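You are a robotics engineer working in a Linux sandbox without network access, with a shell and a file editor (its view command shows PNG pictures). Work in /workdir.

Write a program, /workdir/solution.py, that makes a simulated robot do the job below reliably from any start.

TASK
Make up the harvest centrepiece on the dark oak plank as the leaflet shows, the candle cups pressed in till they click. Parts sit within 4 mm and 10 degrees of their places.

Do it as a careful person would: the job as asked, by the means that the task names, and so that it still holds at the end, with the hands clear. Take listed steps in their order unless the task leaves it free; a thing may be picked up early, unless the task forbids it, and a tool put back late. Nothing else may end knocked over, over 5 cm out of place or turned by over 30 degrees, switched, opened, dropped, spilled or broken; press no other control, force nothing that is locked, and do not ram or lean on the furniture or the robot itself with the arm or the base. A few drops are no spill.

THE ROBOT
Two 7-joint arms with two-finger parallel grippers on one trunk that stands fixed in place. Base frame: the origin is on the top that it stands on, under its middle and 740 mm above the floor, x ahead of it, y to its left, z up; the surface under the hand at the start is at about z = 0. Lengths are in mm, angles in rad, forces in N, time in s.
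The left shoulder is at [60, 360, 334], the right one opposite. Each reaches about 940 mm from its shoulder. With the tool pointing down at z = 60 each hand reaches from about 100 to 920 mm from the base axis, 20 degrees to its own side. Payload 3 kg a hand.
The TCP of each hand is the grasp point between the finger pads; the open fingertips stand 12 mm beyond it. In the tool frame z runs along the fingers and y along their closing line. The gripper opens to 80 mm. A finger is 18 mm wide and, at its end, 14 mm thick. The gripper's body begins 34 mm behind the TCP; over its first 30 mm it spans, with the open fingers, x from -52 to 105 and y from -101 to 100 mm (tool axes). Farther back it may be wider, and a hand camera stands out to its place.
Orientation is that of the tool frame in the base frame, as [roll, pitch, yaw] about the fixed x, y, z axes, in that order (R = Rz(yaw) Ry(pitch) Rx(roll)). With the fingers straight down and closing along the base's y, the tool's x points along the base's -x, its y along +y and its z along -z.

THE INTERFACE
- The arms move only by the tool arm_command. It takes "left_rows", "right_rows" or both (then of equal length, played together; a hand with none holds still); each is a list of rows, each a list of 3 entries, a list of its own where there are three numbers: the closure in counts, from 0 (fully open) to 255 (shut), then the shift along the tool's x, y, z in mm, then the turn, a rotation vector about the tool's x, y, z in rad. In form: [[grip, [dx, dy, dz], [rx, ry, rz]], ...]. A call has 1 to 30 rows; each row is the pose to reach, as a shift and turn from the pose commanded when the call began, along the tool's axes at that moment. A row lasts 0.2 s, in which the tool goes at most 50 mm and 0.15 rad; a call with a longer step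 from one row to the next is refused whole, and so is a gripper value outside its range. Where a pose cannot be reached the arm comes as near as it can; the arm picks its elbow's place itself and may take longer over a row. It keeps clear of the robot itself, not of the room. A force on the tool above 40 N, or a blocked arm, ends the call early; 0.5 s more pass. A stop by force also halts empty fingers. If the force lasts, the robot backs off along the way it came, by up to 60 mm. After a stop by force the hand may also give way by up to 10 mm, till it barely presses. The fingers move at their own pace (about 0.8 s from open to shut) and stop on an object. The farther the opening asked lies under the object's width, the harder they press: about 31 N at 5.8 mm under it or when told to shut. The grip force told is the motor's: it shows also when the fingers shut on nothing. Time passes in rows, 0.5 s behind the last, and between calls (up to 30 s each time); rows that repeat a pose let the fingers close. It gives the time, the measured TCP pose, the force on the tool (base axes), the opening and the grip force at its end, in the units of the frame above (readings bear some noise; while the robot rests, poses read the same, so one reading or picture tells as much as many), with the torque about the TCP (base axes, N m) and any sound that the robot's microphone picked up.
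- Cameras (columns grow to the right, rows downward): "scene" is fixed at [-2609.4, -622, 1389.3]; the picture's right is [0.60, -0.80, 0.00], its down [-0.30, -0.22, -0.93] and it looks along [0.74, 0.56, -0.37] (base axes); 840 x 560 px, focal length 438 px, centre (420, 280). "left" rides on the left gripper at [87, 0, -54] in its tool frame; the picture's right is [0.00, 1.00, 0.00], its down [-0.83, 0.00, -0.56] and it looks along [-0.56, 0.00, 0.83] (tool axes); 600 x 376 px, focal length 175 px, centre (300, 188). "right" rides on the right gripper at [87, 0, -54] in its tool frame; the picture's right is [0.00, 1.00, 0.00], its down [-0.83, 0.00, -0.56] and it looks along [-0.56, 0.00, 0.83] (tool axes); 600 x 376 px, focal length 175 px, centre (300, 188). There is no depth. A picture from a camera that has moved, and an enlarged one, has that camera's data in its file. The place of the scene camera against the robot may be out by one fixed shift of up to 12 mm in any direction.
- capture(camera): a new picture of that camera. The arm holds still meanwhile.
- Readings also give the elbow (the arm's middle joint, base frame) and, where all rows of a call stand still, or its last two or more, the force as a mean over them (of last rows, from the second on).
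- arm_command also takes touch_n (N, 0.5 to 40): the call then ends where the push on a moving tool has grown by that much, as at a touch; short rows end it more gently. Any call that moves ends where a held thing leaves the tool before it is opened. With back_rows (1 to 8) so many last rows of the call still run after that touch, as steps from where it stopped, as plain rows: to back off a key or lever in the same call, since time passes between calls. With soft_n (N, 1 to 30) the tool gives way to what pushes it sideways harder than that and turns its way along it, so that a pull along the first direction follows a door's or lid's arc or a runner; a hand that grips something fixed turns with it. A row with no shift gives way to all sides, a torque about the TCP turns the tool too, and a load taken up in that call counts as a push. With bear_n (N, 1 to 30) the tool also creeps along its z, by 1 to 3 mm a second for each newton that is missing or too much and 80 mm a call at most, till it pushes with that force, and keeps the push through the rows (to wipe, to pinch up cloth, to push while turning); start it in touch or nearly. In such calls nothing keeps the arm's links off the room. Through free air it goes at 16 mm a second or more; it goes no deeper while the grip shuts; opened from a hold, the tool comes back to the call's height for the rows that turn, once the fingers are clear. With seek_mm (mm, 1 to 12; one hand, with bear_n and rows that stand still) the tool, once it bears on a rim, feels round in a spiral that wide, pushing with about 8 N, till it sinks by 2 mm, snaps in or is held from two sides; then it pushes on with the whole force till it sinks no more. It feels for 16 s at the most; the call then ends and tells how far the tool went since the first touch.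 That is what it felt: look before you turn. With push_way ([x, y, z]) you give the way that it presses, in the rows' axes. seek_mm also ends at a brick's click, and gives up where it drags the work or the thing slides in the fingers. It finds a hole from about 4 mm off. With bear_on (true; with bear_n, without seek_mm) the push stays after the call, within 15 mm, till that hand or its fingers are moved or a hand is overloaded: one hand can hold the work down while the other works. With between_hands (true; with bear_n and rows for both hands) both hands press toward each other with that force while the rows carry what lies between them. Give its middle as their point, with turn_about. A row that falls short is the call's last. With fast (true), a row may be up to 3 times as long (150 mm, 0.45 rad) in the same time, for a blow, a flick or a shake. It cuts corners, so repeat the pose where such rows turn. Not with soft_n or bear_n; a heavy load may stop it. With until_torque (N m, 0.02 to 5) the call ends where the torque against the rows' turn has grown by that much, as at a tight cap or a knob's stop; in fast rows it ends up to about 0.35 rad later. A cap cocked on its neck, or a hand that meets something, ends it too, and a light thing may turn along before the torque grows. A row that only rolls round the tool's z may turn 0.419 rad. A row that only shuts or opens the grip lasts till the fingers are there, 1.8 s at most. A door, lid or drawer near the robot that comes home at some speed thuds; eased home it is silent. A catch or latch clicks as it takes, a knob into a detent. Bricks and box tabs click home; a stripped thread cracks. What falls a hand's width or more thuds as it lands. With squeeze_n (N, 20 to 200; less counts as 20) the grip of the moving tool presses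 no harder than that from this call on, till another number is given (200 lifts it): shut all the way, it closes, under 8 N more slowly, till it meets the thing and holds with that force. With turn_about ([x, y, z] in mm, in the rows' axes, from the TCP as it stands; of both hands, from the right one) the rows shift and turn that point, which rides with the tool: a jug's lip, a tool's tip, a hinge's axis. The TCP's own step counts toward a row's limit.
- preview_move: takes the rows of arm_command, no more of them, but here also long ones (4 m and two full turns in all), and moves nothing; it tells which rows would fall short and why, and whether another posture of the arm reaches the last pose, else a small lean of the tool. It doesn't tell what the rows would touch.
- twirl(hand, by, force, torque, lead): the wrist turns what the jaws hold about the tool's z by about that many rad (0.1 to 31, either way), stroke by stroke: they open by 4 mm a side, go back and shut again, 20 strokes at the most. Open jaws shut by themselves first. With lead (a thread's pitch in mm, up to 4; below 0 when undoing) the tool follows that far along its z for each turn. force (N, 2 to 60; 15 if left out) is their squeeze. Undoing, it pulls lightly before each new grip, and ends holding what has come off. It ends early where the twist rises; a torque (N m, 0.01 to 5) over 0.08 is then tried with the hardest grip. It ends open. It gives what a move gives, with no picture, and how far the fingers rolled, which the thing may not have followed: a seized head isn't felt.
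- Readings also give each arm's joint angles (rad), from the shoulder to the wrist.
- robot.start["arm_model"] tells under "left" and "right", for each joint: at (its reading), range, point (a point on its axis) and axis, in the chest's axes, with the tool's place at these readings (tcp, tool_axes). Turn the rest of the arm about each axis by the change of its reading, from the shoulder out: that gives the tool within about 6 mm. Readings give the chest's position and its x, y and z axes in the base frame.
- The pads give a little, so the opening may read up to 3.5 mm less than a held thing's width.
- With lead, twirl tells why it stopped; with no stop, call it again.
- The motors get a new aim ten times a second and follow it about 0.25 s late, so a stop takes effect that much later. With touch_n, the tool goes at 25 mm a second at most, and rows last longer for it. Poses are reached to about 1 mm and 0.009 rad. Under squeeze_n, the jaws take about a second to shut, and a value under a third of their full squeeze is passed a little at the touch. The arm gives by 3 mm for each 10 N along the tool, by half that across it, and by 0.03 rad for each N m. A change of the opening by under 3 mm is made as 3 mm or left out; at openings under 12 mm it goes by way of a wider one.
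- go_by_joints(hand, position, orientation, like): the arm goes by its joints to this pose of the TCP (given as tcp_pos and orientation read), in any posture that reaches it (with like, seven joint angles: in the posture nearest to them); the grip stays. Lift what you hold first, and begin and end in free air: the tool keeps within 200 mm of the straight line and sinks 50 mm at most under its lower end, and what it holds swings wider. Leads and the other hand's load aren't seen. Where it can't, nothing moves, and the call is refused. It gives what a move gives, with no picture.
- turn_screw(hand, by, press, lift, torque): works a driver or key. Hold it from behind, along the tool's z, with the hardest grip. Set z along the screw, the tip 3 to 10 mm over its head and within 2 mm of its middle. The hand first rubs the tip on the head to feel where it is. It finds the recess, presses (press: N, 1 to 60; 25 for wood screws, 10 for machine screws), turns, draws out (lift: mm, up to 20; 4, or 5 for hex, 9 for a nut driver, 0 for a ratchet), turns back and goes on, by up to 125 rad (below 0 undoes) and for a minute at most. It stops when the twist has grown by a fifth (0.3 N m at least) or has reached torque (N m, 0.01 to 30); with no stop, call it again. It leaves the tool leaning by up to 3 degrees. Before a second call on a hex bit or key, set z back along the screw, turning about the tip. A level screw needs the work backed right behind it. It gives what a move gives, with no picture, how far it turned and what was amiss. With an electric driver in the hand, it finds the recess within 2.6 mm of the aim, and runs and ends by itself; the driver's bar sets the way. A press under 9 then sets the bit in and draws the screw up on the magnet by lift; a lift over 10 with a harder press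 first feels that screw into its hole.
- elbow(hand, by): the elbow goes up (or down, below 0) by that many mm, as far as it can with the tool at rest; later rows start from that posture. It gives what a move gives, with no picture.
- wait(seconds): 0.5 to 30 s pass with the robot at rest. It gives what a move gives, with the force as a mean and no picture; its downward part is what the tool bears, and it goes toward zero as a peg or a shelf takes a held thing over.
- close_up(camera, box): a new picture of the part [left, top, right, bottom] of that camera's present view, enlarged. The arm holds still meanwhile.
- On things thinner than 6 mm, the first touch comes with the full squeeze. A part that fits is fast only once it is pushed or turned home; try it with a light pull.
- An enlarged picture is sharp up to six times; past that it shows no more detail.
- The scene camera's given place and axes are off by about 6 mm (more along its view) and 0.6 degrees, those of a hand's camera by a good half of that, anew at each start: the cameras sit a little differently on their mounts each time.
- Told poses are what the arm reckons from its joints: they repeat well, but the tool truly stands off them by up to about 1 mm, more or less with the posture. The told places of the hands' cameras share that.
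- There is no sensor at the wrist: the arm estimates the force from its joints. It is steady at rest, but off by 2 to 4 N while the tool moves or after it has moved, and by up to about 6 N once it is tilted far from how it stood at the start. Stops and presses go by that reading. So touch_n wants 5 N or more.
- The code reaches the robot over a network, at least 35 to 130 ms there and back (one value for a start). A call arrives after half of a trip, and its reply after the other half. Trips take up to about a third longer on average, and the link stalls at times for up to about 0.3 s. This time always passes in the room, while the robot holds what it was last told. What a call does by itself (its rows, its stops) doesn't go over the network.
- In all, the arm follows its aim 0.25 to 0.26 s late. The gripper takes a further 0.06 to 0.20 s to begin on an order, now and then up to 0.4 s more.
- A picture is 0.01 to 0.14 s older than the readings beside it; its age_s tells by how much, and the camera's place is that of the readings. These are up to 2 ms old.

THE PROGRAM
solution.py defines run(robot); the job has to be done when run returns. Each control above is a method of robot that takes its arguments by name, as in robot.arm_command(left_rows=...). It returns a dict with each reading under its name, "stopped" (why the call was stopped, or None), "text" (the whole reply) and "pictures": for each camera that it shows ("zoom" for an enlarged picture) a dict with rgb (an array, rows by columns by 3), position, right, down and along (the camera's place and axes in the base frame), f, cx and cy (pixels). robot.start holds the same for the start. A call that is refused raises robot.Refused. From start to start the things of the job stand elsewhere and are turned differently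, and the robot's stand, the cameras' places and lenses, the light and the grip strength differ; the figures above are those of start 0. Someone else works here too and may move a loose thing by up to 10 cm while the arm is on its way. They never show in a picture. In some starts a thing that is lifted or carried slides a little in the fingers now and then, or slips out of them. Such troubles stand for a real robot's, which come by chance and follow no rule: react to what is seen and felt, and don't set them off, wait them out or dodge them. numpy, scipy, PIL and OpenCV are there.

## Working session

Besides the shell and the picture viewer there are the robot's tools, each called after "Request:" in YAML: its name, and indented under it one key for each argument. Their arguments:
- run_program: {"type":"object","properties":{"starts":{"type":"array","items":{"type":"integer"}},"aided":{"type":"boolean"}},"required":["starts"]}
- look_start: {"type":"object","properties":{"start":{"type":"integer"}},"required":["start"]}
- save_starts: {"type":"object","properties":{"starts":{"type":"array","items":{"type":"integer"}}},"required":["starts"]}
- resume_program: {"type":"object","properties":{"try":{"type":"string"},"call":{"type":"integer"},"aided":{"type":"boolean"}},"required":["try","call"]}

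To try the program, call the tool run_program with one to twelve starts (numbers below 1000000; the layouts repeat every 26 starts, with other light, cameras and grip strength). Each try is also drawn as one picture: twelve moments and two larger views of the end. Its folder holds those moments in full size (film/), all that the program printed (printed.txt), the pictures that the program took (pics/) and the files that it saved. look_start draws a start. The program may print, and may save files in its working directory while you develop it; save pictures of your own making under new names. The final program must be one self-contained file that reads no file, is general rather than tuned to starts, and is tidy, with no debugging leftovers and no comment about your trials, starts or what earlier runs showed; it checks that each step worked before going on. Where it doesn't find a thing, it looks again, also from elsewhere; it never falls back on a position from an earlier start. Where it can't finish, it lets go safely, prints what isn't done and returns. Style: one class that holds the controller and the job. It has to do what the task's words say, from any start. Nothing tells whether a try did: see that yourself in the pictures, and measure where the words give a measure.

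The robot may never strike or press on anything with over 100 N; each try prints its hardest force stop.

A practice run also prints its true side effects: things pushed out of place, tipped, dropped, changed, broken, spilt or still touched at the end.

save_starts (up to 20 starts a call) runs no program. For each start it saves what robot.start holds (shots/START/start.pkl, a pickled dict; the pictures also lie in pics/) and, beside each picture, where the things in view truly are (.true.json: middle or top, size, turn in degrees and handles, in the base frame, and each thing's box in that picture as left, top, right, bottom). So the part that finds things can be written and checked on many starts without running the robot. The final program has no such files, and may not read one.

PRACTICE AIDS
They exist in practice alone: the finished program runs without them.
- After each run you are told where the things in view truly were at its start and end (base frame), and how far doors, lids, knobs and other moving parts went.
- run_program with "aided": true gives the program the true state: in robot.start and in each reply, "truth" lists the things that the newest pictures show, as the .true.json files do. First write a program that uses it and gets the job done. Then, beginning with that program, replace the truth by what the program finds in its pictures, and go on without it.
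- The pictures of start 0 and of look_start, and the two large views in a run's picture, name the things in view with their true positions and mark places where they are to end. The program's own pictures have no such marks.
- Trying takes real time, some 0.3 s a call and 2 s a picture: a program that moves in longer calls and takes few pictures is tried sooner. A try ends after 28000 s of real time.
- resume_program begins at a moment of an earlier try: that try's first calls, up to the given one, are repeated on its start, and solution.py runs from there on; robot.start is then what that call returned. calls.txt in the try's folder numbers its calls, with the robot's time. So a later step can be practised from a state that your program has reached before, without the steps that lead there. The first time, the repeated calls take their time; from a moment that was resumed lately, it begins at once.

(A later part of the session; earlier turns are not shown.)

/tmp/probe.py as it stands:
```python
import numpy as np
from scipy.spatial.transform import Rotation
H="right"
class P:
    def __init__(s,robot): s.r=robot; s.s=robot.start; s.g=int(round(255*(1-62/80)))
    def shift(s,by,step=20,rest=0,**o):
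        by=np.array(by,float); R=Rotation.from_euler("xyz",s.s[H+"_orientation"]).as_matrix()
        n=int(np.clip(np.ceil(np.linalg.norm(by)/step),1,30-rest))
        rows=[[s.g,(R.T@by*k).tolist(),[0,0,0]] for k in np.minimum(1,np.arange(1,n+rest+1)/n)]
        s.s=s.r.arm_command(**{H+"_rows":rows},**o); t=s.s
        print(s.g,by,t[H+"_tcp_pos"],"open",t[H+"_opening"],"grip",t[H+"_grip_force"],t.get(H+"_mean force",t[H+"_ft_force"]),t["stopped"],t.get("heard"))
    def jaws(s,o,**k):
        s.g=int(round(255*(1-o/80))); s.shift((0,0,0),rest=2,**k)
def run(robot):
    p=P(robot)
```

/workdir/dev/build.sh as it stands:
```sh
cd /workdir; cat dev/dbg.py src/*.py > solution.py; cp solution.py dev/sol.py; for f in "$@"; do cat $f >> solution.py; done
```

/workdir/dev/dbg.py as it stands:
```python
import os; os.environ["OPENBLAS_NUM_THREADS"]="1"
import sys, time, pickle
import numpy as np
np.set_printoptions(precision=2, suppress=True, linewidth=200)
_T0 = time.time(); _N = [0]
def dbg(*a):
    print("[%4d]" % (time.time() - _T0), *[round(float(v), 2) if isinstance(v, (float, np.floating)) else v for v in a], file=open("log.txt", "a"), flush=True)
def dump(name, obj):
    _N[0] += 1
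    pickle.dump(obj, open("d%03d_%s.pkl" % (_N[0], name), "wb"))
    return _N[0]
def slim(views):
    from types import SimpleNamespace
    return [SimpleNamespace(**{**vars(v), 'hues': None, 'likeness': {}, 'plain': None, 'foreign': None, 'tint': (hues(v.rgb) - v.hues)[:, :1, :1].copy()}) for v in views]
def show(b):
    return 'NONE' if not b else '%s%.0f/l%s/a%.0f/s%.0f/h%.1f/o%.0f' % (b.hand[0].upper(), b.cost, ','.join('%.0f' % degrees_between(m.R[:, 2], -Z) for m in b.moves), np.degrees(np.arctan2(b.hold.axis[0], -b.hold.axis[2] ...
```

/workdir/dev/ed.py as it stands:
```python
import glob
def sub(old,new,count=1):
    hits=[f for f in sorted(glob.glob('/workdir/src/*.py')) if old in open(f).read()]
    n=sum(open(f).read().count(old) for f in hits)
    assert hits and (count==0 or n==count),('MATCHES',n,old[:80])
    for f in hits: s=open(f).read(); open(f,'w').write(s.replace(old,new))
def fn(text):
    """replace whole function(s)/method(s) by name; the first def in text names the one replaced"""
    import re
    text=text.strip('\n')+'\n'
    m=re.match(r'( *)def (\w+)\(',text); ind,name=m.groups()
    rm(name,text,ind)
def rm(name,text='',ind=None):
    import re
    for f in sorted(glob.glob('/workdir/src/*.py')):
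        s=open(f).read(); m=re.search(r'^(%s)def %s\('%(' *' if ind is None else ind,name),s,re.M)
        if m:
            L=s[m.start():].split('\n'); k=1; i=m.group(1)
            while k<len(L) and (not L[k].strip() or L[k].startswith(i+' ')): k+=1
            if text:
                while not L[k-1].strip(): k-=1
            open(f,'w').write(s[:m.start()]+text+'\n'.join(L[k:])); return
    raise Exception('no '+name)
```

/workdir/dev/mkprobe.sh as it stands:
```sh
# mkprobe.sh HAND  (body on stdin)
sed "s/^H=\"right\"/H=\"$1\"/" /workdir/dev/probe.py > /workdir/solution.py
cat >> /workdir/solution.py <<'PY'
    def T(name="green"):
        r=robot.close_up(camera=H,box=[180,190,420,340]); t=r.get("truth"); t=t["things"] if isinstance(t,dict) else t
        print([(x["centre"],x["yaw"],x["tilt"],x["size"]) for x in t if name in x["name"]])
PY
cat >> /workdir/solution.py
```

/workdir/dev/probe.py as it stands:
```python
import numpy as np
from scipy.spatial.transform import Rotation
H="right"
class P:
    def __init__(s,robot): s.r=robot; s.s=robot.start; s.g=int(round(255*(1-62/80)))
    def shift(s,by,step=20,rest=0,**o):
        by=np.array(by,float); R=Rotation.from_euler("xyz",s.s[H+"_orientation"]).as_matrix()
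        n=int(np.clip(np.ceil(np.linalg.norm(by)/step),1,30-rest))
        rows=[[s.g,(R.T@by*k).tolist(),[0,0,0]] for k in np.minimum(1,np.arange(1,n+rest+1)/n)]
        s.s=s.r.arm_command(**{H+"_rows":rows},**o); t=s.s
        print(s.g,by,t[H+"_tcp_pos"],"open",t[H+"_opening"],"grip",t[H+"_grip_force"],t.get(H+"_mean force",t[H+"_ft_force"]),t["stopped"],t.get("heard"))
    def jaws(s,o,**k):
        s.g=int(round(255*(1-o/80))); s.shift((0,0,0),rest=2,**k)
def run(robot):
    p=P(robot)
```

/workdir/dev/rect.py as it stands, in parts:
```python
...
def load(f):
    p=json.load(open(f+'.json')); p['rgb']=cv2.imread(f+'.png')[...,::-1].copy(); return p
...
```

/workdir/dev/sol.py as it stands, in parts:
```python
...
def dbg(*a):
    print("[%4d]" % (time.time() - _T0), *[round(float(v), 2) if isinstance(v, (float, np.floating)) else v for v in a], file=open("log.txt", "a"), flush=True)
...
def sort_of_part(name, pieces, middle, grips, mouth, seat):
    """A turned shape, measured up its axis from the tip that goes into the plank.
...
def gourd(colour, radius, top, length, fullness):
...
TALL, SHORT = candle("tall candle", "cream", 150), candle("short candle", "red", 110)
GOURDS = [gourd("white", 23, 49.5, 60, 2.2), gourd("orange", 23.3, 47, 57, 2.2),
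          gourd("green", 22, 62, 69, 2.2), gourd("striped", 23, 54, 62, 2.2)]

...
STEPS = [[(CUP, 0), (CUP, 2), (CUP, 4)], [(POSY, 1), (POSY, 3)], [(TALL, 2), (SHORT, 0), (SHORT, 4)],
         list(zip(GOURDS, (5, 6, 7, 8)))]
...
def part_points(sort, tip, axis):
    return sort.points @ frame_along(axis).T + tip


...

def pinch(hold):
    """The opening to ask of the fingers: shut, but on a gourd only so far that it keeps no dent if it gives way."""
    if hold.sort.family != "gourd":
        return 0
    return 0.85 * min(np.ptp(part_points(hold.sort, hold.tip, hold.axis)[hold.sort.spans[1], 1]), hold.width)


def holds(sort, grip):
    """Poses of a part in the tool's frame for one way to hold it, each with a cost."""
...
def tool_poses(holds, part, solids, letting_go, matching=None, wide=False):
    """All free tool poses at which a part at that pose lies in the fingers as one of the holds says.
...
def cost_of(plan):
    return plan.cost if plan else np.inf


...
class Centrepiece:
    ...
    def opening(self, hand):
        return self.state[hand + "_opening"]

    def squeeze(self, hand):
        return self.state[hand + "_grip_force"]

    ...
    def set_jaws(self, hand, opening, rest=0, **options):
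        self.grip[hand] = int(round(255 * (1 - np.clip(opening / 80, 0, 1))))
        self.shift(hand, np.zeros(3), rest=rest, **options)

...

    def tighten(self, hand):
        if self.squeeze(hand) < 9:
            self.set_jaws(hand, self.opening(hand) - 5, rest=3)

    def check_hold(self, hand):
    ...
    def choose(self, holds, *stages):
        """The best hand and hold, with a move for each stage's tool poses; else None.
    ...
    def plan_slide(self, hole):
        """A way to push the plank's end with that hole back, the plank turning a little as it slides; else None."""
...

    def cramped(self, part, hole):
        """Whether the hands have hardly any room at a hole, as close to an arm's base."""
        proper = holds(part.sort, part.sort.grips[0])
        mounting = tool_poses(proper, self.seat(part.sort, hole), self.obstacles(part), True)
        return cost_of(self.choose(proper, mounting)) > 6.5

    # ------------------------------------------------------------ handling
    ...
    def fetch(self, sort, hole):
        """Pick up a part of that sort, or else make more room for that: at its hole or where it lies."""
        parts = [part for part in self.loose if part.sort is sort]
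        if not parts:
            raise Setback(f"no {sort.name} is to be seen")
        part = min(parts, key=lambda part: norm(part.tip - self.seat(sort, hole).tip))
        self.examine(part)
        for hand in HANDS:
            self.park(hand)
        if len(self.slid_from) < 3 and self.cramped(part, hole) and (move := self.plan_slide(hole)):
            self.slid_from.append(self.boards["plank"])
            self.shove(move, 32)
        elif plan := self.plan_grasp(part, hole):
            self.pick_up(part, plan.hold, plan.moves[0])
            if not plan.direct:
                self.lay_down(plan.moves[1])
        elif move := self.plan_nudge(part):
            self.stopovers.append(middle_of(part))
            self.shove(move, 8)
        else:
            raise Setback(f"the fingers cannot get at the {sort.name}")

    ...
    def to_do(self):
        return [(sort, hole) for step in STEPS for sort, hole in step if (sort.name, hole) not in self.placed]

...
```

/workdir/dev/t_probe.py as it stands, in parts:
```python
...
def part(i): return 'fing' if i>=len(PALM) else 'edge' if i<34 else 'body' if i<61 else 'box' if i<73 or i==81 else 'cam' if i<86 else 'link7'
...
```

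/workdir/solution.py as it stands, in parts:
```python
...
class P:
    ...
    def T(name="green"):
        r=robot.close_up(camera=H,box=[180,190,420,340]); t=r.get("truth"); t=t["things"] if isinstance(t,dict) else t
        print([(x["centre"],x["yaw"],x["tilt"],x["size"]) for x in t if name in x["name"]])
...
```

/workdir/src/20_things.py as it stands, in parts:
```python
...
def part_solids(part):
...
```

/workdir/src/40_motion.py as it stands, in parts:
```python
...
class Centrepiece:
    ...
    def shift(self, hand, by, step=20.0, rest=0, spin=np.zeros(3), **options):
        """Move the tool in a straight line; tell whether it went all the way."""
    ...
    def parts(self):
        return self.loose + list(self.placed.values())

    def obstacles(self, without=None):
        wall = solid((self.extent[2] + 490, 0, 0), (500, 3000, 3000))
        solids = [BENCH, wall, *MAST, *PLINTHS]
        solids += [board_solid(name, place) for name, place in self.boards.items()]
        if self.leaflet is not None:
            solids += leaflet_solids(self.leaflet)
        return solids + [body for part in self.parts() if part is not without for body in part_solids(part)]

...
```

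```bash
cd /workdir && cat > /tmp/body.txt <<'EOF'
    import io,contextlib
    def q(g,rest=3):
        p.g=g
        with contextlib.redirect_stdout(io.StringIO()): p.shift((0,0,0),rest=rest)
        return "%.1f@%.0f%s"%(p.s[H+"_opening"],p.s[H+"_grip_force"],"!" if p.s["stopped"] else "")
    out=[]
    for k in range(50):
        q(58+(k*7)%24); out.append(q(123+k%2 if k>=20 else 136))
    print(" ".join(out))
EOF
sh dev/mkprobe.sh left < /tmp/body.txt
```

```text
(no output)
```

Request:
resume_program:
  try: "032_start69"
  call: 679

```text
start 69: the program ran to its end; ended at 1451 s after 100 calls; force stops 0; side effects: cp green is still touched; picture: runs/073_start69/film.png
truly, at the start (base frame, mm): oak plank middle [310.0, 100.0, 23.0], turned -90.0 degrees; short candle middle [460.0, 446.0, 63.0], turned -87.0 degrees; tall candle middle [457.0, 521.0, 83.0], turned -87.0 degrees; short candle middle [464.0, 371.0, 63.0], turned -87.0 degrees; white gourd middle [204.0, -5.0, 30.0], turned 8.0 degrees; orange gourd middle [347.0, -434.0, 23.0], turned 104.0 degrees; green gourd middle [518.0, -119.0, 22.0], turned 115.0 degrees; striped gourd middle [262.0, -307.0, 31.0], turned -160.0 degrees; heather posy middle [179.0, -122.0, 14.0], turned -39.0 degrees; heather posy middle [190.0, -202.0, 14.0], turned -21.0 degrees; candle cup middle [324.0, 554.0, 18.0], turned -124.0 degrees; candle cup middle [427.0, 235.0, 21.0], turned -131.0 degrees; candle cup middle [183.0, 74.0, 21.0], turned -18.0 degrees; centrepiece leaflet middle [632.0, 164.0, 133.0], turned -92.0 degrees; candle block middle [425.0, 444.0, 17.0], turned -87.0 degrees; gourd block middle [355.0, -255.0, 17.0], turned -86.0 degrees
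truly, at the end (base frame, mm): oak plank middle [310.0, 100.0, 23.0], turned -90.0 degrees; short candle middle [338.0, -30.0, 107.0], turned -18.0 degrees; tall candle middle [339.0, 100.0, 126.0], turned -93.0 degrees; short candle middle [338.0, 230.0, 106.0], turned -84.0 degrees; white gourd middle [280.0, 225.0, 53.0], turned -133.0 degrees; green gourd middle [517.0, -119.0, 22.0], turned 113.0 degrees; striped gourd middle [262.0, -307.0, 31.0], turned -160.0 degrees; heather posy middle [336.0, 161.0, 81.0], turned -7.0 degrees; candle cup middle [338.0, -30.0, 51.0], turned -104.0 degrees; candle cup middle [338.0, 100.0, 50.0], turned 36.0 degrees; gourd block middle [355.0, -255.0, 17.0], turned -86.0 degrees; centrepiece leaflet middle [639.0, 162.0, 133.0], turned -90.0 degrees
42.3@18 42.1@19 42.1@19 42.3@18 42.1@19 42.1@18 42.3@17 42.3@17 42.1@19 42.1@20 42.3@18 42.3@18 42.3@18 42.3@17 42.3@18 42.1@18 42.1@20 42.3@18 42.1@18 42.1@18 43.3@10 43.1@11 43.5@8 43.1@11 43.5@8 43.0@11 43.5@8 43.0@11 43.3@9 43.4@9 43.5@8 43.0@11 43.5@8 43.1@10 43.3@10 43.1@10 43.3@10 43.0@11 43.3@9 43.1@10 43.5@8 43.3@10 43.3@10 43.4@9 43.3@9 43.0@11 43.4@9 43.0@11 43.5@8 43.3@9
```

```bash
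cd /workdir && tail -1 runs/036_start66/printed.txt | cut -c1-600; tail -1 runs/037_start66/printed.txt | cut -c1-400; tail -1 runs/038_start66/printed.txt | cut -c1-300; cat > /tmp/body.txt <<'EOF'
    import io,contextlib
    def q(g,rest=3):
        p.g=g
        with contextlib.redirect_stdout(io.StringIO()): p.shift((0,0,0),rest=rest)
        return "%.1f@%.0f%s"%(p.s[H+"_opening"],p.s[H+"_grip_force"],"!" if p.s["stopped"] else "")
    def where():
        r=robot.close_up(camera=H,box=[180,190,420,340]); t=r.get("truth"); t=t["things"] if isinstance(t,dict) else t
        x=[x for x in t if "green" in x["name"]][0]; print(x["centre"],x["yaw"],x["tilt"]); return np.array(x["centre"])
    c0=where()
    with contextlib.redirect_stdout(io.StringIO()):
        p.shift((-25,0,0),step=2); p.shift((8,0,0),step=4,rest=10)
    c=where()
    with contextlib.redirect_stdout(io.StringIO()): p.shift((c[0]-p.s[H+"_tcp_pos"][0],0,0),step=3)
    out=[]
    for k in range(8):
        q(58+(k*7)%24); out.append(q(123 if k<2 else 136))
        if k==1: where()
    print(" ".join(out))
EOF
sh dev/mkprobe.sh left < /tmp/body.txt
```

```text
[{'name': 'green gourd', 'centre': [284.0, -30.0, 28.0], 'size': [45.0, 47.0, 69.0], 'yaw': -177.0, 'tilt': 140, 'foot_top_z': [-17.0, 72.0]}]
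[{'name': 'green gourd', 'centre': [284.0, -30.0, 28.0], 'size': [45.0, 47.0, 69.0], 'yaw': -177.0, 'tilt': 140, 'foot_top_z': [-17.0, 72.0]}]
[{'name': 'green gourd', 'centre': [285.0, -30.0, 28.0], 'size': [45.0, 47.0, 69.0], 'yaw': -176.0, 'tilt': 141, 'foot_top_z': [-17.0, 73.0]}]
```

Request:
resume_program:
  try: "057_start96"
  call: 916
  aided: true

```text
start 96: the program ran to its end; ended at 1767 s after 22 calls; force stops 0; side effects: cp green broken; cp green is still touched; picture: runs/074_start96/film.png
truly, at the start (base frame, mm): oak plank middle [321.0, 130.0, 23.0], turned -86.0 degrees; short candle middle [381.0, 476.0, 63.0], turned -87.0 degrees; tall candle middle [377.0, 551.0, 83.0], turned -87.0 degrees; short candle middle [384.0, 401.0, 63.0], turned -87.0 degrees; white gourd middle [367.0, -402.0, 30.0], turned -122.0 degrees; orange gourd middle [229.0, -144.0, 18.0], turned -119.0 degrees; green gourd middle [209.0, -95.0, 22.0], turned -74.0 degrees; striped gourd middle [436.0, -42.0, 31.0], turned -106.0 degrees; heather posy middle [418.0, -111.0, 14.0], turned -112.0 degrees; heather posy middle [84.0, -137.0, 14.0], turned -141.0 degrees; candle cup middle [460.0, 388.0, 21.0], turned -176.0 degrees; candle cup middle [218.0, 358.0, 21.0], turned 106.0 degrees; candle cup middle [444.0, 119.0, 21.0], turned 29.0 degrees; centrepiece leaflet middle [642.0, 94.0, 133.0], turned -94.0 degrees; candle block middle [346.0, 475.0, 17.0], turned -87.0 degrees; gourd block middle [325.0, -235.0, 17.0], turned -90.0 degrees
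truly, at the end (base frame, mm): oak plank middle [320.0, 130.0, 23.0], turned -86.0 degrees; short candle middle [358.0, 2.0, 106.0], turned 170.0 degrees; tall candle middle [348.0, 132.0, 127.0], turned -150.0 degrees; short candle middle [340.0, 261.0, 107.0], turned -28.0 degrees; white gourd middle [283.0, 253.0, 53.0], turned 139.0 degrees; orange gourd middle [288.0, 170.0, 51.0], turned 95.0 degrees; green gourd middle [192.0, -101.0, 23.0], turned 168.0 degrees; striped gourd middle [436.0, -42.0, 31.0], turned -106.0 degrees; heather posy middle [344.0, 196.0, 81.0], turned -41.0 degrees; heather posy middle [349.0, 64.0, 81.0], turned -107.0 degrees; candle cup middle [357.0, 2.0, 50.0], turned -154.0 degrees; candle cup middle [340.0, 262.0, 51.0], turned 36.0 degrees; candle cup middle [348.0, 132.0, 51.0], turned 164.0 degrees; gourd block middle [325.0, -235.0, 17.0], turned -90.0 degrees
[211.0, -98.0, 23.0] 169.0 91
[193.0, -98.0, 22.0] -72.0 84
[192.0, -98.0, 22.0] -74.0 84
42.9@11 42.9@11 39.6@17 39.6@14 39.6@14 39.4@14 39.4@12 39.2@14
```

```bash
cd /workdir && cat > /tmp/body.txt <<'EOF'
    import io,contextlib
    def q(g,rest=3):
        p.g=g
        with contextlib.redirect_stdout(io.StringIO()): p.shift((0,0,0),rest=rest)
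        return "%.1f@%.0f%s"%(p.s[H+"_opening"],p.s[H+"_grip_force"],"!" if p.s["stopped"] else "")
    def where():
        r=robot.close_up(camera=H,box=[180,190,420,340]); t=r.get("truth"); t=t["things"] if isinstance(t,dict) else t
        x=[x for x in t if "green" in x["name"]][0]; print(x["centre"],x["yaw"],x["tilt"]); return np.array(x["centre"])
    def mv(by,spin):
        R=Rotation.from_euler("xyz",p.s[H+"_orientation"]).as_matrix()
        p.s=robot.arm_command(**{H+"_rows":[[p.g,(R.T@np.array(by,float)*k).tolist(),(R.T@np.array(spin,float)*k).tolist()] for k in np.arange(1,16)/15]})
        print(p.s[H+"_tcp_pos"],p.s[H+"_ft_force"],p.s["stopped"])
    q(90); mv((2.5,0,5),(0,0.42,0)); where()
    out=[]
    for k in range(12):
        q(90); out.append(q(123 if k<2 else 136))
        if k==1: where()
    print(" ".join(out)); where()
EOF
sh dev/mkprobe.sh left < /tmp/body.txt
```

```text
(no output)
```

Request:
resume_program:
  try: "057_start96"
  call: 916
  aided: true

```text
start 96: the program ran to its end; ended at 1778 s after 29 calls; force stops 0; side effects: cp green is still touched; picture: runs/075_start96/film.png
truly, at the start (base frame, mm): oak plank middle [321.0, 130.0, 23.0], turned -86.0 degrees; short candle middle [381.0, 476.0, 63.0], turned -87.0 degrees; tall candle middle [377.0, 551.0, 83.0], turned -87.0 degrees; short candle middle [384.0, 401.0, 63.0], turned -87.0 degrees; white gourd middle [367.0, -402.0, 30.0], turned -122.0 degrees; orange gourd middle [229.0, -144.0, 18.0], turned -119.0 degrees; green gourd middle [209.0, -95.0, 22.0], turned -74.0 degrees; striped gourd middle [436.0, -42.0, 31.0], turned -106.0 degrees; heather posy middle [418.0, -111.0, 14.0], turned -112.0 degrees; heather posy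 middle [84.0, -137.0, 14.0], turned -141.0 degrees; candle cup middle [460.0, 388.0, 21.0], turned -176.0 degrees; candle cup middle [218.0, 358.0, 21.0], turned 106.0 degrees; candle cup middle [444.0, 119.0, 21.0], turned 29.0 degrees; centrepiece leaflet middle [642.0, 94.0, 133.0], turned -94.0 degrees; candle block middle [346.0, 475.0, 17.0], turned -87.0 degrees; gourd block middle [325.0, -235.0, 17.0], turned -90.0 degrees
truly, at the end (base frame, mm): oak plank middle [320.0, 130.0, 23.0], turned -86.0 degrees; short candle middle [358.0, 2.0, 106.0], turned 170.0 degrees; tall candle middle [348.0, 132.0, 127.0], turned -150.0 degrees; short candle middle [340.0, 261.0, 107.0], turned -28.0 degrees; white gourd middle [283.0, 253.0, 53.0], turned 139.0 degrees; orange gourd middle [288.0, 170.0, 51.0], turned 95.0 degrees; green gourd middle [209.0, -99.0, 23.0], turned 178.0 degrees; striped gourd middle [436.0, -42.0, 31.0], turned -106.0 degrees; heather posy middle [344.0, 196.0, 81.0], turned -41.0 degrees; heather posy middle [349.0, 64.0, 81.0], turned -107.0 degrees; candle cup middle [357.0, 2.0, 50.0], turned -154.0 degrees; candle cup middle [340.0, 262.0, 51.0], turned 36.0 degrees; candle cup middle [348.0, 132.0, 51.0], turned 164.0 degrees; gourd block middle [325.0, -235.0, 17.0], turned -90.0 degrees
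[213.0, -107.9, 34.0] [-3.8, 8.7, 9.3] None
[211.0, -98.0, 23.0] 169.0 91
[209.0, -98.0, 22.0] -174.0 90
42.5@8 42.7@8 39.6@16 39.4@17 39.6@14 39.6@14 39.6@14 39.6@13 39.6@14 39.4@14 39.4@13 39.6@14
[209.0, -99.0, 23.0] 178.0 91
```

```bash
cd /workdir && cat > /tmp/body.txt <<'EOF'
    import io,contextlib
    def q(g,rest=3):
        p.g=g
        with contextlib.redirect_stdout(io.StringIO()): p.shift((0,0,0),rest=rest)
        return "%.1f@%.0f%s"%(p.s[H+"_opening"],p.s[H+"_grip_force"],"!" if p.s["stopped"] else "")
    out=[]
    for k in range(100):
        q(52+(k*7)%24,1); a=q(127)
        z=p.s[H+"_opening"]+p.s[H+"_grip_force"]/6
        if k<4 or k%8==0 or "!" in a or z<42.3: out.append(f"{k}:{a}")
        if z<42.3: break
    print(" ".join(out))
EOF
sh dev/mkprobe.sh left < /tmp/body.txt
```

```text
(no output)
```

Request:
resume_program:
  try: "057_start96"
  call: 916

```text
start 96: the program ran to its end; ended at 2113 s after 200 calls; force stops 0; side effects: cp green is still touched; picture: runs/076_start96/film.png
truly, at the start (base frame, mm): oak plank middle [321.0, 130.0, 23.0], turned -86.0 degrees; short candle middle [381.0, 476.0, 63.0], turned -87.0 degrees; tall candle middle [377.0, 551.0, 83.0], turned -87.0 degrees; short candle middle [384.0, 401.0, 63.0], turned -87.0 degrees; white gourd middle [367.0, -402.0, 30.0], turned -122.0 degrees; orange gourd middle [229.0, -144.0, 18.0], turned -119.0 degrees; green gourd middle [209.0, -95.0, 22.0], turned -74.0 degrees; striped gourd middle [436.0, -42.0, 31.0], turned -106.0 degrees; heather posy middle [418.0, -111.0, 14.0], turned -112.0 degrees; heather posy middle [84.0, -137.0, 14.0], turned -141.0 degrees; candle cup middle [460.0, 388.0, 21.0], turned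 -176.0 degrees; candle cup middle [218.0, 358.0, 21.0], turned 106.0 degrees; candle cup middle [444.0, 119.0, 21.0], turned 29.0 degrees; centrepiece leaflet middle [642.0, 94.0, 133.0], turned -94.0 degrees; candle block middle [346.0, 475.0, 17.0], turned -87.0 degrees; gourd block middle [325.0, -235.0, 17.0], turned -90.0 degrees
truly, at the end (base frame, mm): oak plank middle [320.0, 130.0, 23.0], turned -86.0 degrees; short candle middle [358.0, 2.0, 106.0], turned 170.0 degrees; tall candle middle [348.0, 132.0, 127.0], turned -150.0 degrees; short candle middle [340.0, 261.0, 107.0], turned -28.0 degrees; white gourd middle [283.0, 253.0, 53.0], turned 139.0 degrees; orange gourd middle [288.0, 170.0, 51.0], turned 95.0 degrees; green gourd middle [210.0, -104.0, 22.0], turned -102.0 degrees; striped gourd middle [436.0, -42.0, 31.0], turned -106.0 degrees; heather posy middle [344.0, 196.0, 81.0], turned -41.0 degrees; heather posy middle [349.0, 64.0, 81.0], turned -107.0 degrees; candle cup middle [357.0, 2.0, 50.0], turned -154.0 degrees; candle cup middle [340.0, 262.0, 51.0], turned 36.0 degrees; candle cup middle [348.0, 132.0, 51.0], turned 164.0 degrees; gourd block middle [325.0, -235.0, 17.0], turned -90.0 degrees
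0:42.2@13 1:42.0@14 2:42.0@13 3:42.0@13 8:41.8@14 16:42.0@13 24:42.2@12 32:41.8@14 40:41.8@12 48:42.0@11 56:42.0@10 64:42.0@12 72:42.0@12 80:41.8@14 88:42.0@13 96:42.0@12
```

```bash
cd /workdir && sh dev/mkprobe.sh right < /tmp/body.txt
```

```text
(no output)
```

Request:
resume_program:
  try: "032_start66"
  call: 685

```text
start 66: the program ran to its end; ended at 1616 s after 200 calls; force stops 0; side effects: cp green is still touched; picture: runs/077_start66/film.png
truly, at the start (base frame, mm): oak plank middle [345.0, 101.0, 23.0], turned -80.0 degrees; short candle middle [366.0, 477.0, 63.0], turned -94.0 degrees; tall candle middle [371.0, 551.0, 83.0], turned -94.0 degrees; short candle middle [360.0, 402.0, 63.0], turned -94.0 degrees; white gourd middle [236.0, -372.0, 30.0], turned 129.0 degrees; orange gourd middle [458.0, -174.0, 28.0], turned -68.0 degrees; green gourd middle [284.0, -29.0, 28.0], turned -177.0 degrees; striped gourd middle [472.0, -239.0, 26.0], turned 23.0 degrees; heather posy middle [568.0, -276.0, 14.0], turned 41.0 degrees; heather posy middle [143.0, -101.0, 14.0], turned -41.0 degrees; candle cup middle [420.0, 332.0, 21.0], turned -11.0 degrees; centrepiece leaflet middle [586.0, 217.0, 133.0], turned -93.0 degrees; candle block middle [331.0, 479.0, 17.0], turned -94.0 degrees; gourd block middle [325.0, -235.0, 17.0], turned -90.0 degrees
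truly, at the end (base frame, mm): oak plank middle [345.0, 101.0, 23.0], turned -80.0 degrees; short candle middle [397.0, -22.0, 107.0], turned 157.0 degrees; tall candle middle [374.0, 106.0, 127.0], turned -178.0 degrees; short candle middle [351.0, 234.0, 107.0], turned -23.0 degrees; white gourd middle [294.0, 219.0, 53.0], turned -141.0 degrees; orange gourd middle [308.0, 138.0, 51.0], turned 180.0 degrees; green gourd middle [266.0, -39.0, 28.0], turned -168.0 degrees; striped gourd middle [472.0, -239.0, 26.0], turned 23.0 degrees; heather posy middle [363.0, 167.0, 81.0], turned 74.0 degrees; heather posy middle [384.0, 42.0, 81.0], turned 139.0 degrees; candle cup middle [396.0, -22.0, 51.0], turned -173.0 degrees; candle cup middle [373.0, 106.0, 51.0], turned -139.0 degrees; candle cup middle [350.0, 234.0, 51.0], turned -29.0 degrees; gourd block middle [325.0, -235.0, 17.0], turned -90.0 degrees; centrepiece leaflet middle [586.0, 217.0, 133.0], turned -93.0 degrees
0:42.2@15 1:42.2@14 2:42.2@13 3:42.2@14 8:42.2@14 16:42.2@13 24:42.2@14 32:42.0@14 40:42.0@14 48:42.2@14 56:42.0@15 64:42.2@13 72:42.2@12 80:42.0@14 88:41.8@13 96:41.8@14
```

```bash
cd /workdir && cat > /tmp/e.py <<'EOF'
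import sys; sys.path.insert(0,'/workdir/dev')
from ed import *
fn('''def gourd(colour, radius, top, length):
    middle, half = (22 + top) / 2, (top - 22) / 2
    body = [(middle + half * k, radius * (0.3 + 0.7 * (1 - abs(k) ** 2.2) ** (1 / 2.2)))
            for k in np.sin(np.linspace(-np.pi / 2, np.pi / 2, 9))]
    pieces = [("pick", [(0, 1.2), (4.5, 2.75), (22, 2.75)]), (colour, body), ("stalk", [(top, 3.2), (length, 2.0)])]
    grips = [(2 * radius, [middle], [0]), (2 * radius, [middle], [20, -20, 38, -38])]
    return sort_of_part(colour + " gourd", pieces, middle, grips, 45, 23)
''')
sub('''GOURDS = [gourd("white", 23, 49.5, 60, 2.2), gourd("orange", 23.3, 47, 57, 2.2),
          gourd("green", 22, 62, 69, 2.2), gourd("striped", 23, 54, 62, 2.2)]''',
'''GOURDS = [gourd("white", 23, 49.5, 60), gourd("orange", 23.3, 47, 57),
          gourd("green", 22, 62, 69), gourd("striped", 23, 54, 62)]''')
fn('''def pinch(hold):
    """The opening to ask of the fingers: shut, but on a gourd only so far that it keeps no dent if it gives way."""
    if hold.sort.family != "gourd":
        return 0
    width = min(np.ptp(part_points(hold.sort, hold.tip, hold.axis)[hold.sort.spans[1], 1]), hold.width)
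    return width * (0.914 if hold.sort.name == "green gourd" else 0.85)
''')
fn('''    def tighten(self, hand):
        if self.squeeze(hand) < 6.5:
            self.set_jaws(hand, self.opening(hand) - 4, rest=3)
''')
EOF
python3 /tmp/e.py && sh dev/build.sh && cd dev && python3 -c "
import sol, numpy as np
for s in sol.GOURDS:
  for g in s.grips:
    v=[sol.pinch(h) for h in sol.holds(s,g)]; print(s.name,g[2],round(min(v),2),round(max(v),2), round(255*(1-max(v)/80)), round(255*(1-min(v)/80)))
"
```

```text
white gourd [0] 39.1 39.1 130 130
white gourd [20, -20, 38, -38] 35.33 38.34 133 142
orange gourd [0] 39.61 39.61 129 129
orange gourd [20, -20, 38, -38] 34.74 38.52 132 144
green gourd [0] 40.22 40.22 127 127
green gourd [20, -20, 38, -38] 40.22 40.22 127 127
striped gourd [0] 39.1 39.1 130 130
striped gourd [20, -20, 38, -38] 37.0 38.84 131 137
```

```bash
cd /workdir && grep -E "=====|shove|lean|verify heather|final heather" runs/057_start90/log.txt | cut -c1-130; for d in runs/057_* runs/051_* runs/032_*; do grep -E "=====|shove " $d/log.txt | grep -B1 "shove " | grep "=====" | sed "s|^|$d |" | cut -c1-70; done
```

```text
[   2] ===== candle cup 0 t 2.4 cpu 0.59
[ 279] ===== candle cup 2 t 194.6 cpu 32.99
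[ 373] ===== candle cup 2 t 295.2 cpu 40.92
[ 467] ===== candle cup 4 t 396.4 cpu 46.8
[ 570] ===== heather posy 1 t 497.6 cpu 54.51
[ 615] ===== heather posy 1 t 564.5 cpu 58.09
[ 715] verify heather posy [0.01 0.48 4.1 ] 1.22 fit 0.36 13
[ 715] lean 0.3 1
[ 715] ===== heather posy 3 t 691.5 cpu 66.01
[ 812] verify heather posy [0.78 0.02 0.98] 0.19 fit 0.43 16
[ 812] lean 0.82 1
[ 812] ===== tall candle 2 t 809.1 cpu 74.5
[ 903] ===== short candle 0 t 914.7 cpu 83.7
[1064] ===== short candle 4 t 1056.1 cpu 123.04
[1174] ===== white gourd 5 t 1171.6 cpu 142.15
[1191] shove right [176.9   83.41  26.  ] [-2.19 44.3   0.  ]
[1204] shoved [-1.3  40.49  0.9 ] [  0.9 -12.7   4.5]
[1208] ===== white gourd 5 t 1216.9 cpu 145.54
[1354] ===== orange gourd 6 t 1364.7 cpu 161.71
[1441] ===== green gourd 7 t 1478.7 cpu 166.57
[1525] ===== striped gourd 8 t 1581.0 cpu 171.95
[1610] final heather posy 0.12
[1616] verify heather posy [-0.23  0.43  3.93] 0.71 fit 0.16 40
[1616] final heather posy 0.02
[1626] verify heather posy [-0.65 -0.97  0.35] 6.76 fit 0.42 41
runs/057_start90 [1174] ===== white gourd 5 t 1171.6 cpu 142.15
runs/051_start88 [1150] ===== white gourd 5 t 1139.0 cpu 115.92
runs/051_start89 [1112] ===== white gourd 5 t 1017.7 cpu 111.74
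runs/051_start89 [1153] ===== white gourd 5 t 1067.4 cpu 116.3
```

```bash
cd /workdir && cat > /tmp/e.py <<'EOF'
import sys; sys.path.insert(0,'/workdir/dev')
from ed import *
sub('''    def cramped(self, part, hole):
        """Whether the hands have hardly any room at a hole, as close to an arm's base."""
        proper = holds(part.sort, part.sort.grips[0])
        mounting = tool_poses(proper, self.seat(part.sort, hole), self.obstacles(part), True)
        return cost_of(self.choose(proper, mounting)) > 6.5
''','''    def plan_room(self):
        """A slide of the plank, if the hands have hardly any room at the next hole, as close to an arm's base.

        A slide may topple the posies, so all the holes to come are judged just before these go in."""
        solids, steps = self.obstacles(*self.loose), self.to_do()
        for sort, hole in steps if len(self.placed) == len(STEPS[0]) else steps[:1]:
            proper, seat = holds(sort, sort.grips[0]), self.seat(sort, hole)
            cramped = cost_of(self.choose(proper, tool_poses(proper, seat, solids, True))) > 6.5
            if cramped: dbg("cramped", hole)  #DBG
            if cramped and (move := self.plan_slide(hole)):
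                return move
            solids = solids + part_solids(seat)
        return None
''')
sub('''if len(self.slid_from) < 3 and self.cramped(part, hole) and (move := self.plan_slide(hole)):''','''if len(self.slid_from) < 3 and (move := self.plan_room()):''')
sub('''    def obstacles(self, without=None):''','''    def obstacles(self, *without):''')
sub('''        return solids + [body for part in self.parts() if part is not without for body in part_solids(part)]''',
'''        parts = [part for part in self.parts() if not any(part is other for other in without)]
        return solids + [body for part in parts for body in part_solids(part)]''')
EOF
python3 /tmp/e.py && sh dev/build.sh && grep -n "obstacles(without=\|obstacles(without" solution.py; awk 'length>120 && !/#DBG/' solution.py
```

```text
1241:        own = 6 * self.hidden(hand, eyes, points, self.obstacles(without)[2:]) + self.random.uniform(0, 0.3, len(eyes))
1447:        gaps = [distance_to(body, points) for body in self.obstacles(without)[1:]]
1458:        worth[clearance(np.insert(points, 3, 45, 1)[:, None], self.obstacles(without)[1:]) < 0] = -np.inf
    print("[%4d]" % (time.time() - _T0), *[round(float(v), 2) if isinstance(v, (float, np.floating)) else v for v in a], file=open("log.txt", "a"), flush=True)
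    return [SimpleNamespace(**{**vars(v), 'hues': None, 'likeness': {}, 'plain': None, 'foreign': None, 'tint': (hues(v.rgb) - v.hues)[:, :1, :1].copy()}) for v in views]
    return 'NONE' if not b else '%s%.0f/l%s/a%.0f/s%.0f/h%.1f/o%.0f' % (b.hand[0].upper(), b.cost, ','.join('%.0f' % degrees_between(m.R[:, 2], -Z) for m in b.moves), np.degrees(np.arctan2(b.hold.axis[0], -b.hold.axis[2])), np.degrees(np.arcsin(b.hold.axis[1])), b.hold.cost, b.moves[0].opening - b.hold.width) + "/w%.0f" % b.hold.width
            middle = np.linalg.lstsq(np.column_stack([2 * rim, np.ones(len(rim))]), (rim ** 2).sum(1), rcond=None)[0][:2]
```

```bash
cd /workdir && cat src/10_geometry.py | head -150
```

```text
import itertools
from collections import Counter
from types import SimpleNamespace

import cv2
import numpy as np
from scipy.optimize import least_squares, minimize
from scipy.spatial.transform import Rotation
from scipy.stats import siegelslopes

# ---------------------------------------------------------------- geometry (mm, rad)

X, Y, Z = np.eye(3)
DOWN = np.diag([-1.0, 1.0, -1.0])
norm = np.linalg.norm


def unit(v):
    return v / norm(v, axis=-1, keepdims=True)


def rot(axis, angle):
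    """Rotation matrices about the x, y or z axis (0, 1, 2)."""
    angle = np.asarray(angle, float)
    i, j = (axis + 1) % 3, (axis + 2) % 3
    R = np.zeros(angle.shape + (3, 3))
    R[..., axis, axis] = 1
    R[..., i, i] = R[..., j, j] = np.cos(angle)
    R[..., j, i] = np.sin(angle)
    R[..., i, j] = -np.sin(angle)
    return R


def turn(vector):
    return Rotation.from_rotvec(vector).as_matrix()


def frame_along(axis):
    """Some right-handed frame whose z is the given axis."""
    side = unit(np.cross(X if abs(axis[2]) > 0.95 else Z, axis))
    return np.column_stack([np.cross(side, axis), side, axis])


def degrees_between(a, b):
    return np.degrees(np.arccos(np.clip(np.sum(unit(a) * unit(b), axis=-1), -1, 1)))


def roll_pitch_yaw(R):
    yaw = np.arctan2(R[1, 0], R[0, 0])
    rest = rot(2, -yaw) @ R
    return np.array([np.arctan2(-rest[1, 2], rest[1, 1]), np.arctan2(-rest[2, 0], rest[0, 0]), yaw]).tolist()


def tool_axes(yaw, pitch=0.0):
    """The tool pointing down, then leant away from its camera and yawed (degrees)."""
    return rot(2, np.radians(yaw)) @ rot(1, -np.radians(pitch)) @ DOWN


def solid(centre, half, axes=np.eye(3), rounding=0.0):
    """A box (three half sizes) or a cylinder (radius, half height) with rounded edges."""
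    return SimpleNamespace(centre=np.asarray(centre, float), axes=axes, rounding=rounding,
                           half=np.asarray(half, float) - rounding)


def distance_to(body, points):
    local = np.abs((points - body.centre) @ body.axes)
    if len(body.half) == 2:
        local = np.stack([np.hypot(local[..., 0], local[..., 1]), local[..., 2]], -1)
    over = np.moveaxis(local - body.half, -1, 0).copy()
    outside = np.sqrt((np.maximum(over, 0) ** 2).sum(0))
    return outside + np.minimum(over.max(0), 0) - body.rounding


def clearance(balls, solids, enough=60.0):
    """The least gap between each set of balls (..., n, xyzr) and the solids, up to what is enough."""
    sets = balls.reshape(-1, *balls.shape[-2:])
    gap = np.full(len(sets), float(enough))
    middles = sets[:, :, :3].mean(1)
    reach = (norm(sets[:, :, :3] - middles[:, None], axis=2) + sets[:, :, 3]).max(1)
    for body in solids:
        near = distance_to(body, middles) - reach < gap
        if near.any():
            close = sets[near]
            gap[near] = np.minimum(gap[near], (distance_to(body, close[..., :3]) - close[..., 3]).min(1))
    return gap.reshape(balls.shape[:-2])


def gap_between(a, b):
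    """The least gap between two sets of balls."""
    pa, pb = a[..., :3], np.swapaxes(b[..., :3], -1, -2)
    square = (pa ** 2).sum(-1, keepdims=True) + (pb ** 2).sum(-2, keepdims=True) - 2 * pa @ pb
    return (np.sqrt(np.abs(square)) - a[..., 3:] - b[..., None, :, 3]).min((-1, -2))


def carried(balls, p, R):
    """Balls given in a frame (or in many), in the base frame."""
    centres = balls[:, :3] @ np.swapaxes(R, -1, -2) + np.asarray(p)[..., None, :]
    return np.concatenate([centres, np.broadcast_to(balls[:, 3:], centres.shape[:-1] + (1,))], -1)


# ---------------------------------------------------------------- the robot's build

HANDS = ("left", "right")
OTHER = {"left": "right", "right": "left"}
SIDE = {"left": 1, "right": -1}
LIMITS = np.array([[-2.862, 2.862], [-1.727, 1.727], [-2.862, 2.862], [0.105, 3.036],
                   [-2.862, 2.862], [-0.575, 3.124], [-3.647, 2.076]])
UPPER_ARM = np.array([82.5, 0, 316])
FOREARM = np.array([-82.5, 0, 384])
WRIST = np.array([-88.0, 0, 207])
REST = np.array([0.75, -0.7, -0.95, 2.0, -0.6, 1.7, -0.6])  # the hand up and aside, the shoulder edge-on to the work

# Balls that cover the links of the right arm, each in its joint's frame; the left is its mirror image.
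LINK_BALLS = [np.array(balls, float) for balls in (
    [(0, 0, -290, 68), (0, 0, -220, 60), (0, 0, -150, 62), (0, -35, -75, 64), (0, -60, 0, 68), (0, 60, 0, 68)],
    [(0, 35, 75, 64), (0, 0, 140, 60), (0, 0, 195, 58)],
    [(0, 0, 245, 60), (45, 35, 285, 60), (82.5, 55, 316, 60)],
    [(0, -55, 0, 60), (-45, -35, 35, 60), (-82.5, 0, 85, 60)],
    [(0, 0, -255, 58), (0, 15, -205, 60), (0, 65, -150, 44), (0, 80, -100, 42), (0, 80, -50, 46), (0, 72, 0, 58)],
    [(0, -10, 0, 54), (-45, 0, 0, 52), (-88, 0, -42, 50), (-88, 0, 0, 50), (-88, 0, 40, 48)])]
BENCH = solid((0, 0, -500), (3000, 3000, 500))
MAST = [solid((30, 0, 30), (52, 32)), solid((0, 0, 85), (85, 28, 18)),
        solid((-50, 0, 500), (35, 20, 450), rot(1, -0.14)), solid((-120, 0, 920), (80, 80, 90))]
PLINTHS = [body for y in (-360, 360) for body in (solid((60, y, 30), (72, 30)), solid((60, y, 120), (60, 120)),
                                                  solid((-15, y, 10), (85, 98, 10)), solid((0, y, 50), (70, 76, 50)))]
KEEP_OUT = [solid((60, y, 0), (104, 165), rounding=25) for y in (-360, 360)]  # the robot lets no hand in there


def shoulder(hand):
    return np.array([60.0, 360.0 * SIDE[hand], 334.0])


def mirror(hand):
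    return np.array([-SIDE[hand], 1] * 3 + [-SIDE[hand]])


def joint_frames(hand, q):
    """Origin and axes of the frame behind each joint; the last one is the tool's."""
    q = np.asarray(q) * mirror(hand)
    p, R, frames = shoulder(hand), np.eye(3), []
    for i in range(7):
        p = p + R @ {3: UPPER_ARM, 4: FOREARM, 6: WRIST}.get(i, np.zeros(3))
        R = R @ rot(1 if i % 2 else 2, q[..., i])
        frames.append((p, R))
    return frames


def solutions(hand, p, R, count):
    """Joint angles (..., n, 7) for tool poses, over a range of angles of the last joint; nan where there are none."""
    q7 = np.linspace(LIMITS[6, 0] + 0.1, LIMITS[6, 1] - 0.1, count) * mirror(hand)[6]
```

```bash
cd /workdir && awk '/===== heather posy 3/{f=1} /===== tall/{f=0} f' runs/057_start96/log.txt | grep -E "measured|aligned|push|verify|lean|draw|over|anchor|shut" | cut -c8-150; for d in runs/057_*; do echo -n "$d: "; grep " lean " $d/log.txt | awk '{printf "%s(%s) ", $(NF-1), $NF}'; echo; done
```

```text
  shut 15.2 17.0 [-0.3   0.02 -0.13] [-0.56  0.93 -1.44]
over L5/l64/a-64/s0/h1.1/o12/w15 [ 0.18  0.43  0.3   2.14  0.57  1.52 -2.68]
  anchor [(55, [3, 7]), (56, [3, 7])] [-0.57 -0.05] 0.23 [ 0.46  0.15  0.05 -0.2  -0.13  0.14] max 0.14
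measured heather posy [-0.53  2.08  0.79] 2.54 fit 0.54 open 15.2 sep 87 14
  aligned [-0.35 -0.49 -0.31] [ 2.2  4.2 -0.9] True
  push 2.08 [-1.35  0.25 -2.1 ] [0. 0.] False
  push 1.38 [-1.17  0.06 -2.23] [0.1 0.1] False
  push 1.08 [-1.75 -0.53  1.6 ] [ 0.1 -0.1] False
  push 0.99 [-2.   -0.06  6.17] [ 0.4 -0.3] False
  anchor [(57, [6, 7, 8]), (58, [5, 6, 7, 8])] [-0.1   0.12] -0.27 [-0.39  0.61 -0.69  0.43 -0.67  0.6 ] max 0.33
verify heather posy [-0.97 -0.94  1.51] 3.03 fit 0.51 15
lean 3.0 1
draw L3/l46,48/a48/s0/h0.1/o18/w15
  shut 15.2 17.1 [ 0.11  0.19 -0.62] [1.96 3.33 0.75]
over L1/l48/a48/s0/h0.1/o12/w15 [0.33 0.3  0.25 2.21 0.41 1.36 0.42]
  anchor [(60, [3, 5, 6, 7, 8]), (61, [3, 7])] [0.09 0.02] 0.06 [ 0.37 -0.17  0.49 -0.41  0.17  0.21] max 0.2
measured heather posy [ 1.71 -0.61 -1.26] 1.67 fit 0.51 open 15.0 sep 53 16
  aligned [ 0.68 -0.52 -0.84] [ 0.6  3.1 -0.3] True
  push 1.86 [ 1.03 -0.18  0.15] [0. 0.] False
  push 1.26 [0.6  0.93 3.84] [ 0.2 -0.1] False
  anchor [(62, [6, 8]), (63, [7, 8])] [ 0.92 -0.31] -0.13 [ 0.49 -0.09 -0.46 -0.91  0.23  0.16] max 0.27
verify heather posy [-1.32 -1.35  1.45] 7.46 fit 0.56 17
lean 5.96 2
draw L3/l42,48/a48/s0/h0.1/o18/w15
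  shut 15.0 16.8 [-0.11  0.04 -0.24] [ 1.97  4.08 -0.84]
over L1/l48/a48/s0/h0.1/o12/w15 [0.33 0.3  0.25 2.21 0.41 1.36 0.42]
  anchor [(65, [3, 5, 6, 7, 8]), (66, [3, 7])] [-0.61  0.43] 0.12 [ 0.61 -0.23  0.43 -0.33  0.04  0.2 ] max 0.19
measured heather posy [ 1.91  0.79 -0.38] 1.8 fit 0.52 open 15.0 sep 53 18
  aligned [-0.07 -0.18 -0.01] [ 2.1  3.8 -1.3] True
  push 1.8 [ 0.54 -1.91  4.1 ] [-0.1  0. ] False
  anchor [(67, [7]), (68, [8])] [ 0.42 -0.39] -0.05 [-0.47  0.65 -0.16  0.28 -0.47  0.38] max 0.2
verify heather posy [-1.28 -0.86  1.11] 5.28 fit 0.5 19
lean 4.41 3
draw L3/l43,48/a48/s0/h0.1/o18/w15
  shut 15.0 16.3 [ 0.36 -0.24 -0.1 ] [ 2.51  1.38 -1.51]
over L1/l48/a48/s0/h0.1/o12/w15 [0.33 0.3  0.25 2.21 0.41 1.36 0.42]
  anchor [(70, [3, 5, 6, 7, 8]), (71, [3, 7])] [-0.47  0.21] 0.06 [ 0.43 -0.27  0.35 -0.22  0.17  0.42] max 0.18
measured heather posy [ 1.91  0.81 -0.46] 1.6 fit 0.53 open 15.0 sep 53 20
  aligned [0.53 0.43 0.25] [ 1.6  2.7 -2. ] True
  push 2.06 [2.3  1.41 2.43] [-0.1 -0.1] False
  push 1.16 [0.69 2.31 2.25] [0.  0.3] False
  push 1.16 [0.14 2.77 5.45] [ 0.1 -0.1] False
  anchor [(72, [6, 7, 8]), (73, [5, 6, 7])] [-0.29 -0.06] -0.06 [-0.4   0.1  -0.41  0.53 -0.08  0.56] max 0.34
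verify heather posy [-0.87 -0.78  1.59] 6.57 fit 0.47 21
lean 4.71 4
draw L3/l42,48/a48/s0/h0.1/o18/w15
  shut 15.4 17.0 [-1.19 -0.11 -1.03] [ 5.78  3.83 -0.51]
over L1/l48/a48/s0/h0.1/o12/w15 [0.33 0.3  0.25 2.21 0.41 1.36 0.42]
  anchor [(75, [3, 5, 6, 7, 8]), (76, [3, 7])] [-0.21  0.12] -0.09 [ 0.34 -0.14  0.36 -0.25  0.09  0.36] max 0.19
measured heather posy [ 1.21  0.19 -2.67] 1.61 fit 0.48 open 15.2 sep 53 22
  aligned [-0.03  0.24  0.38] [ 2.   1.4 -2. ] True
  push 2.28 [-0.9   0.69  2.29] [0. 0.] False
  push 1.18 [-1.67  0.72  2.12] [ 0.  -0.2] False
  push 1.18 [-2.21  1.01  5.07] [ 0.1 -0.1] False
  anchor [(77, [6, 7, 8]), (78, [7, 8])] [ 0.86 -0.43] -0.19 [ 0.47  0.   -0.92 -0.87  0.18  0.16] max 0.28
verify heather posy [-1.26 -0.77  2.07] 6.5 fit 0.53 23
lean 4.95 5
runs/057_start100: 5.86(1) 0.48(2) 4.2(1) 2.75(2) 
runs/057_start101: 2.75(1) 2.29(1) 
runs/057_start90: 0.3(1) 0.82(1) 
runs/057_start91: 0.22(1) 0.27(1) 
runs/057_start92: 0.43(1) 1.42(1) 
runs/057_start93: 0.94(1) 6.39(1) 3.87(2) 0.41(3) 
runs/057_start94: 2.49(1) 1.1(1) 
runs/057_start95: 1.59(1) 3.72(1) 4.91(2) 0.8(3) 
runs/057_start96: 0.34(1) 3.0(1) 5.96(2) 4.41(3) 4.71(4) 4.95(5) 
runs/057_start97: 1.25(1) 1.74(1) 
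runs/057_start98: 0.52(1) 3.76(1) 0.77(2) 
runs/057_start99: 5.32(1) 2.66(2) 1.71(1) 
```

```bash
cd /workdir/dev && cat > /tmp/t.py <<'EOF'
import sys,glob,pickle,re; sys.path.insert(0,'/workdir/dev')
import numpy as np
for s in (93,95,96,98,99,100):
    out=[]
    for f in sorted(glob.glob(f'/workdir/runs/057_start{s}/d*_verify.pkl')):
        v,found=pickle.load(open(f,'rb'))
        if found.sort.family=='posy': out.append("y%d:(%.1f,%.1f)"%(found.tip[1],*np.degrees(found.axis[:2])))
    print(s,*out)
EOF
python3 /tmp/t.py; grep -n "def find_hole" -A48 ../src/30_vision.py
```

```text
93 y235:(0.9,0.0) y104:(-6.4,4.5) y106:(1.2,-4.2) y104:(-0.2,0.4) y235:(-0.5,-0.1) y105:(-0.6,-0.3)
95 y164:(1.0,1.5) y34:(-4.5,-1.6) y36:(-5.0,-6.4) y34:(-0.6,-0.3) y164:(0.5,0.9) y33:(-0.6,0.3)
96 y196:(-0.2,0.3) y67:(-1.7,-2.5) y67:(-5.5,-5.0) y66:(-5.1,-1.4) y67:(-5.8,-3.0) y67:(-5.5,-3.4) y195:(0.6,1.1) y66:(-4.4,-3.0)
98 y225:(0.3,0.1) y240:(-1.0,4.7) y241:(-0.1,-0.6) y225:(0.1,-0.4) y241:(-0.7,0.0)
99 y-84:(-4.0,5.2) y-83:(1.7,-2.8) y45:(-0.3,-1.1) y-83:(1.4,-1.8) y46:(0.1,-0.5)
100 y59:(5.1,5.2) y59:(0.8,0.7) y95:(-1.5,-4.9) y94:(2.0,0.6) y59:(-0.4,0.3) y95:(-0.8,-1.4)
93:def find_hole(view, guess, radius, reach):
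94-    """The pixel of the middle of a dark, round hole in a level top near the guess; else None."""
95-    step = 0.25
96-    offsets = np.arange(-reach - radius - 3, reach + radius + 3, step)
97-    points = grid(offsets, offsets) + guess
98-    patch, seen = sample(view, view.rgb[..., 0].astype(np.float32), points)
99-    if seen.mean() < 0.5:
100-        return None
101-    patch = cv2.GaussianBlur(patch, (0, 0), 1.2)
102-    width = int(2 * (radius + 2.5) / step) | 1
103-    shade = patch / np.maximum(cv2.morphologyEx(patch, cv2.MORPH_CLOSE, np.ones((width, width))), 1)
104-    best = None
105-    for level in (0.6, 0.72):
106-        outlines, _ = cv2.findContours((shade < level).astype(np.uint8), cv2.RETR_EXTERNAL, cv2.CHAIN_APPROX_NONE)
107-        for outline in outlines:
108-            columns, rows = outline[:, 0].T
109-            if len(rows) < 30 or not seen[rows, columns].all():
110-                continue
111-            rim = (points[rows, columns] - guess)[:, :2]
112-            middle = np.linalg.lstsq(np.column_stack([2 * rim, np.ones(len(rim))]), (rim ** 2).sum(1), rcond=None)[0][:2]
113-            radii = norm(rim - middle, axis=1)
114-            if abs(radii.mean() - radius) < 0.9 and radii.std() < 0.3 and norm(middle) < reach:
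115-                best, reach = guess + (*middle, 0), norm(middle)
116-                view.last_radius = radii.mean(), radii.std()  #DBG
117-        if best is not None:
118-            return project(view, best)
119-    return None
120-
121-
122-def hole_misses(sightings, place):
123-    """By how many mm the sighted holes miss those of a plank at that place."""
124-    holes = on_board(place, HOLES)
125-    return np.concatenate([(project(view, holes[k]) - pixel) * pixel_size(view, holes[k])
126-                           for view, k, pixel in sightings])
127-
128-
```

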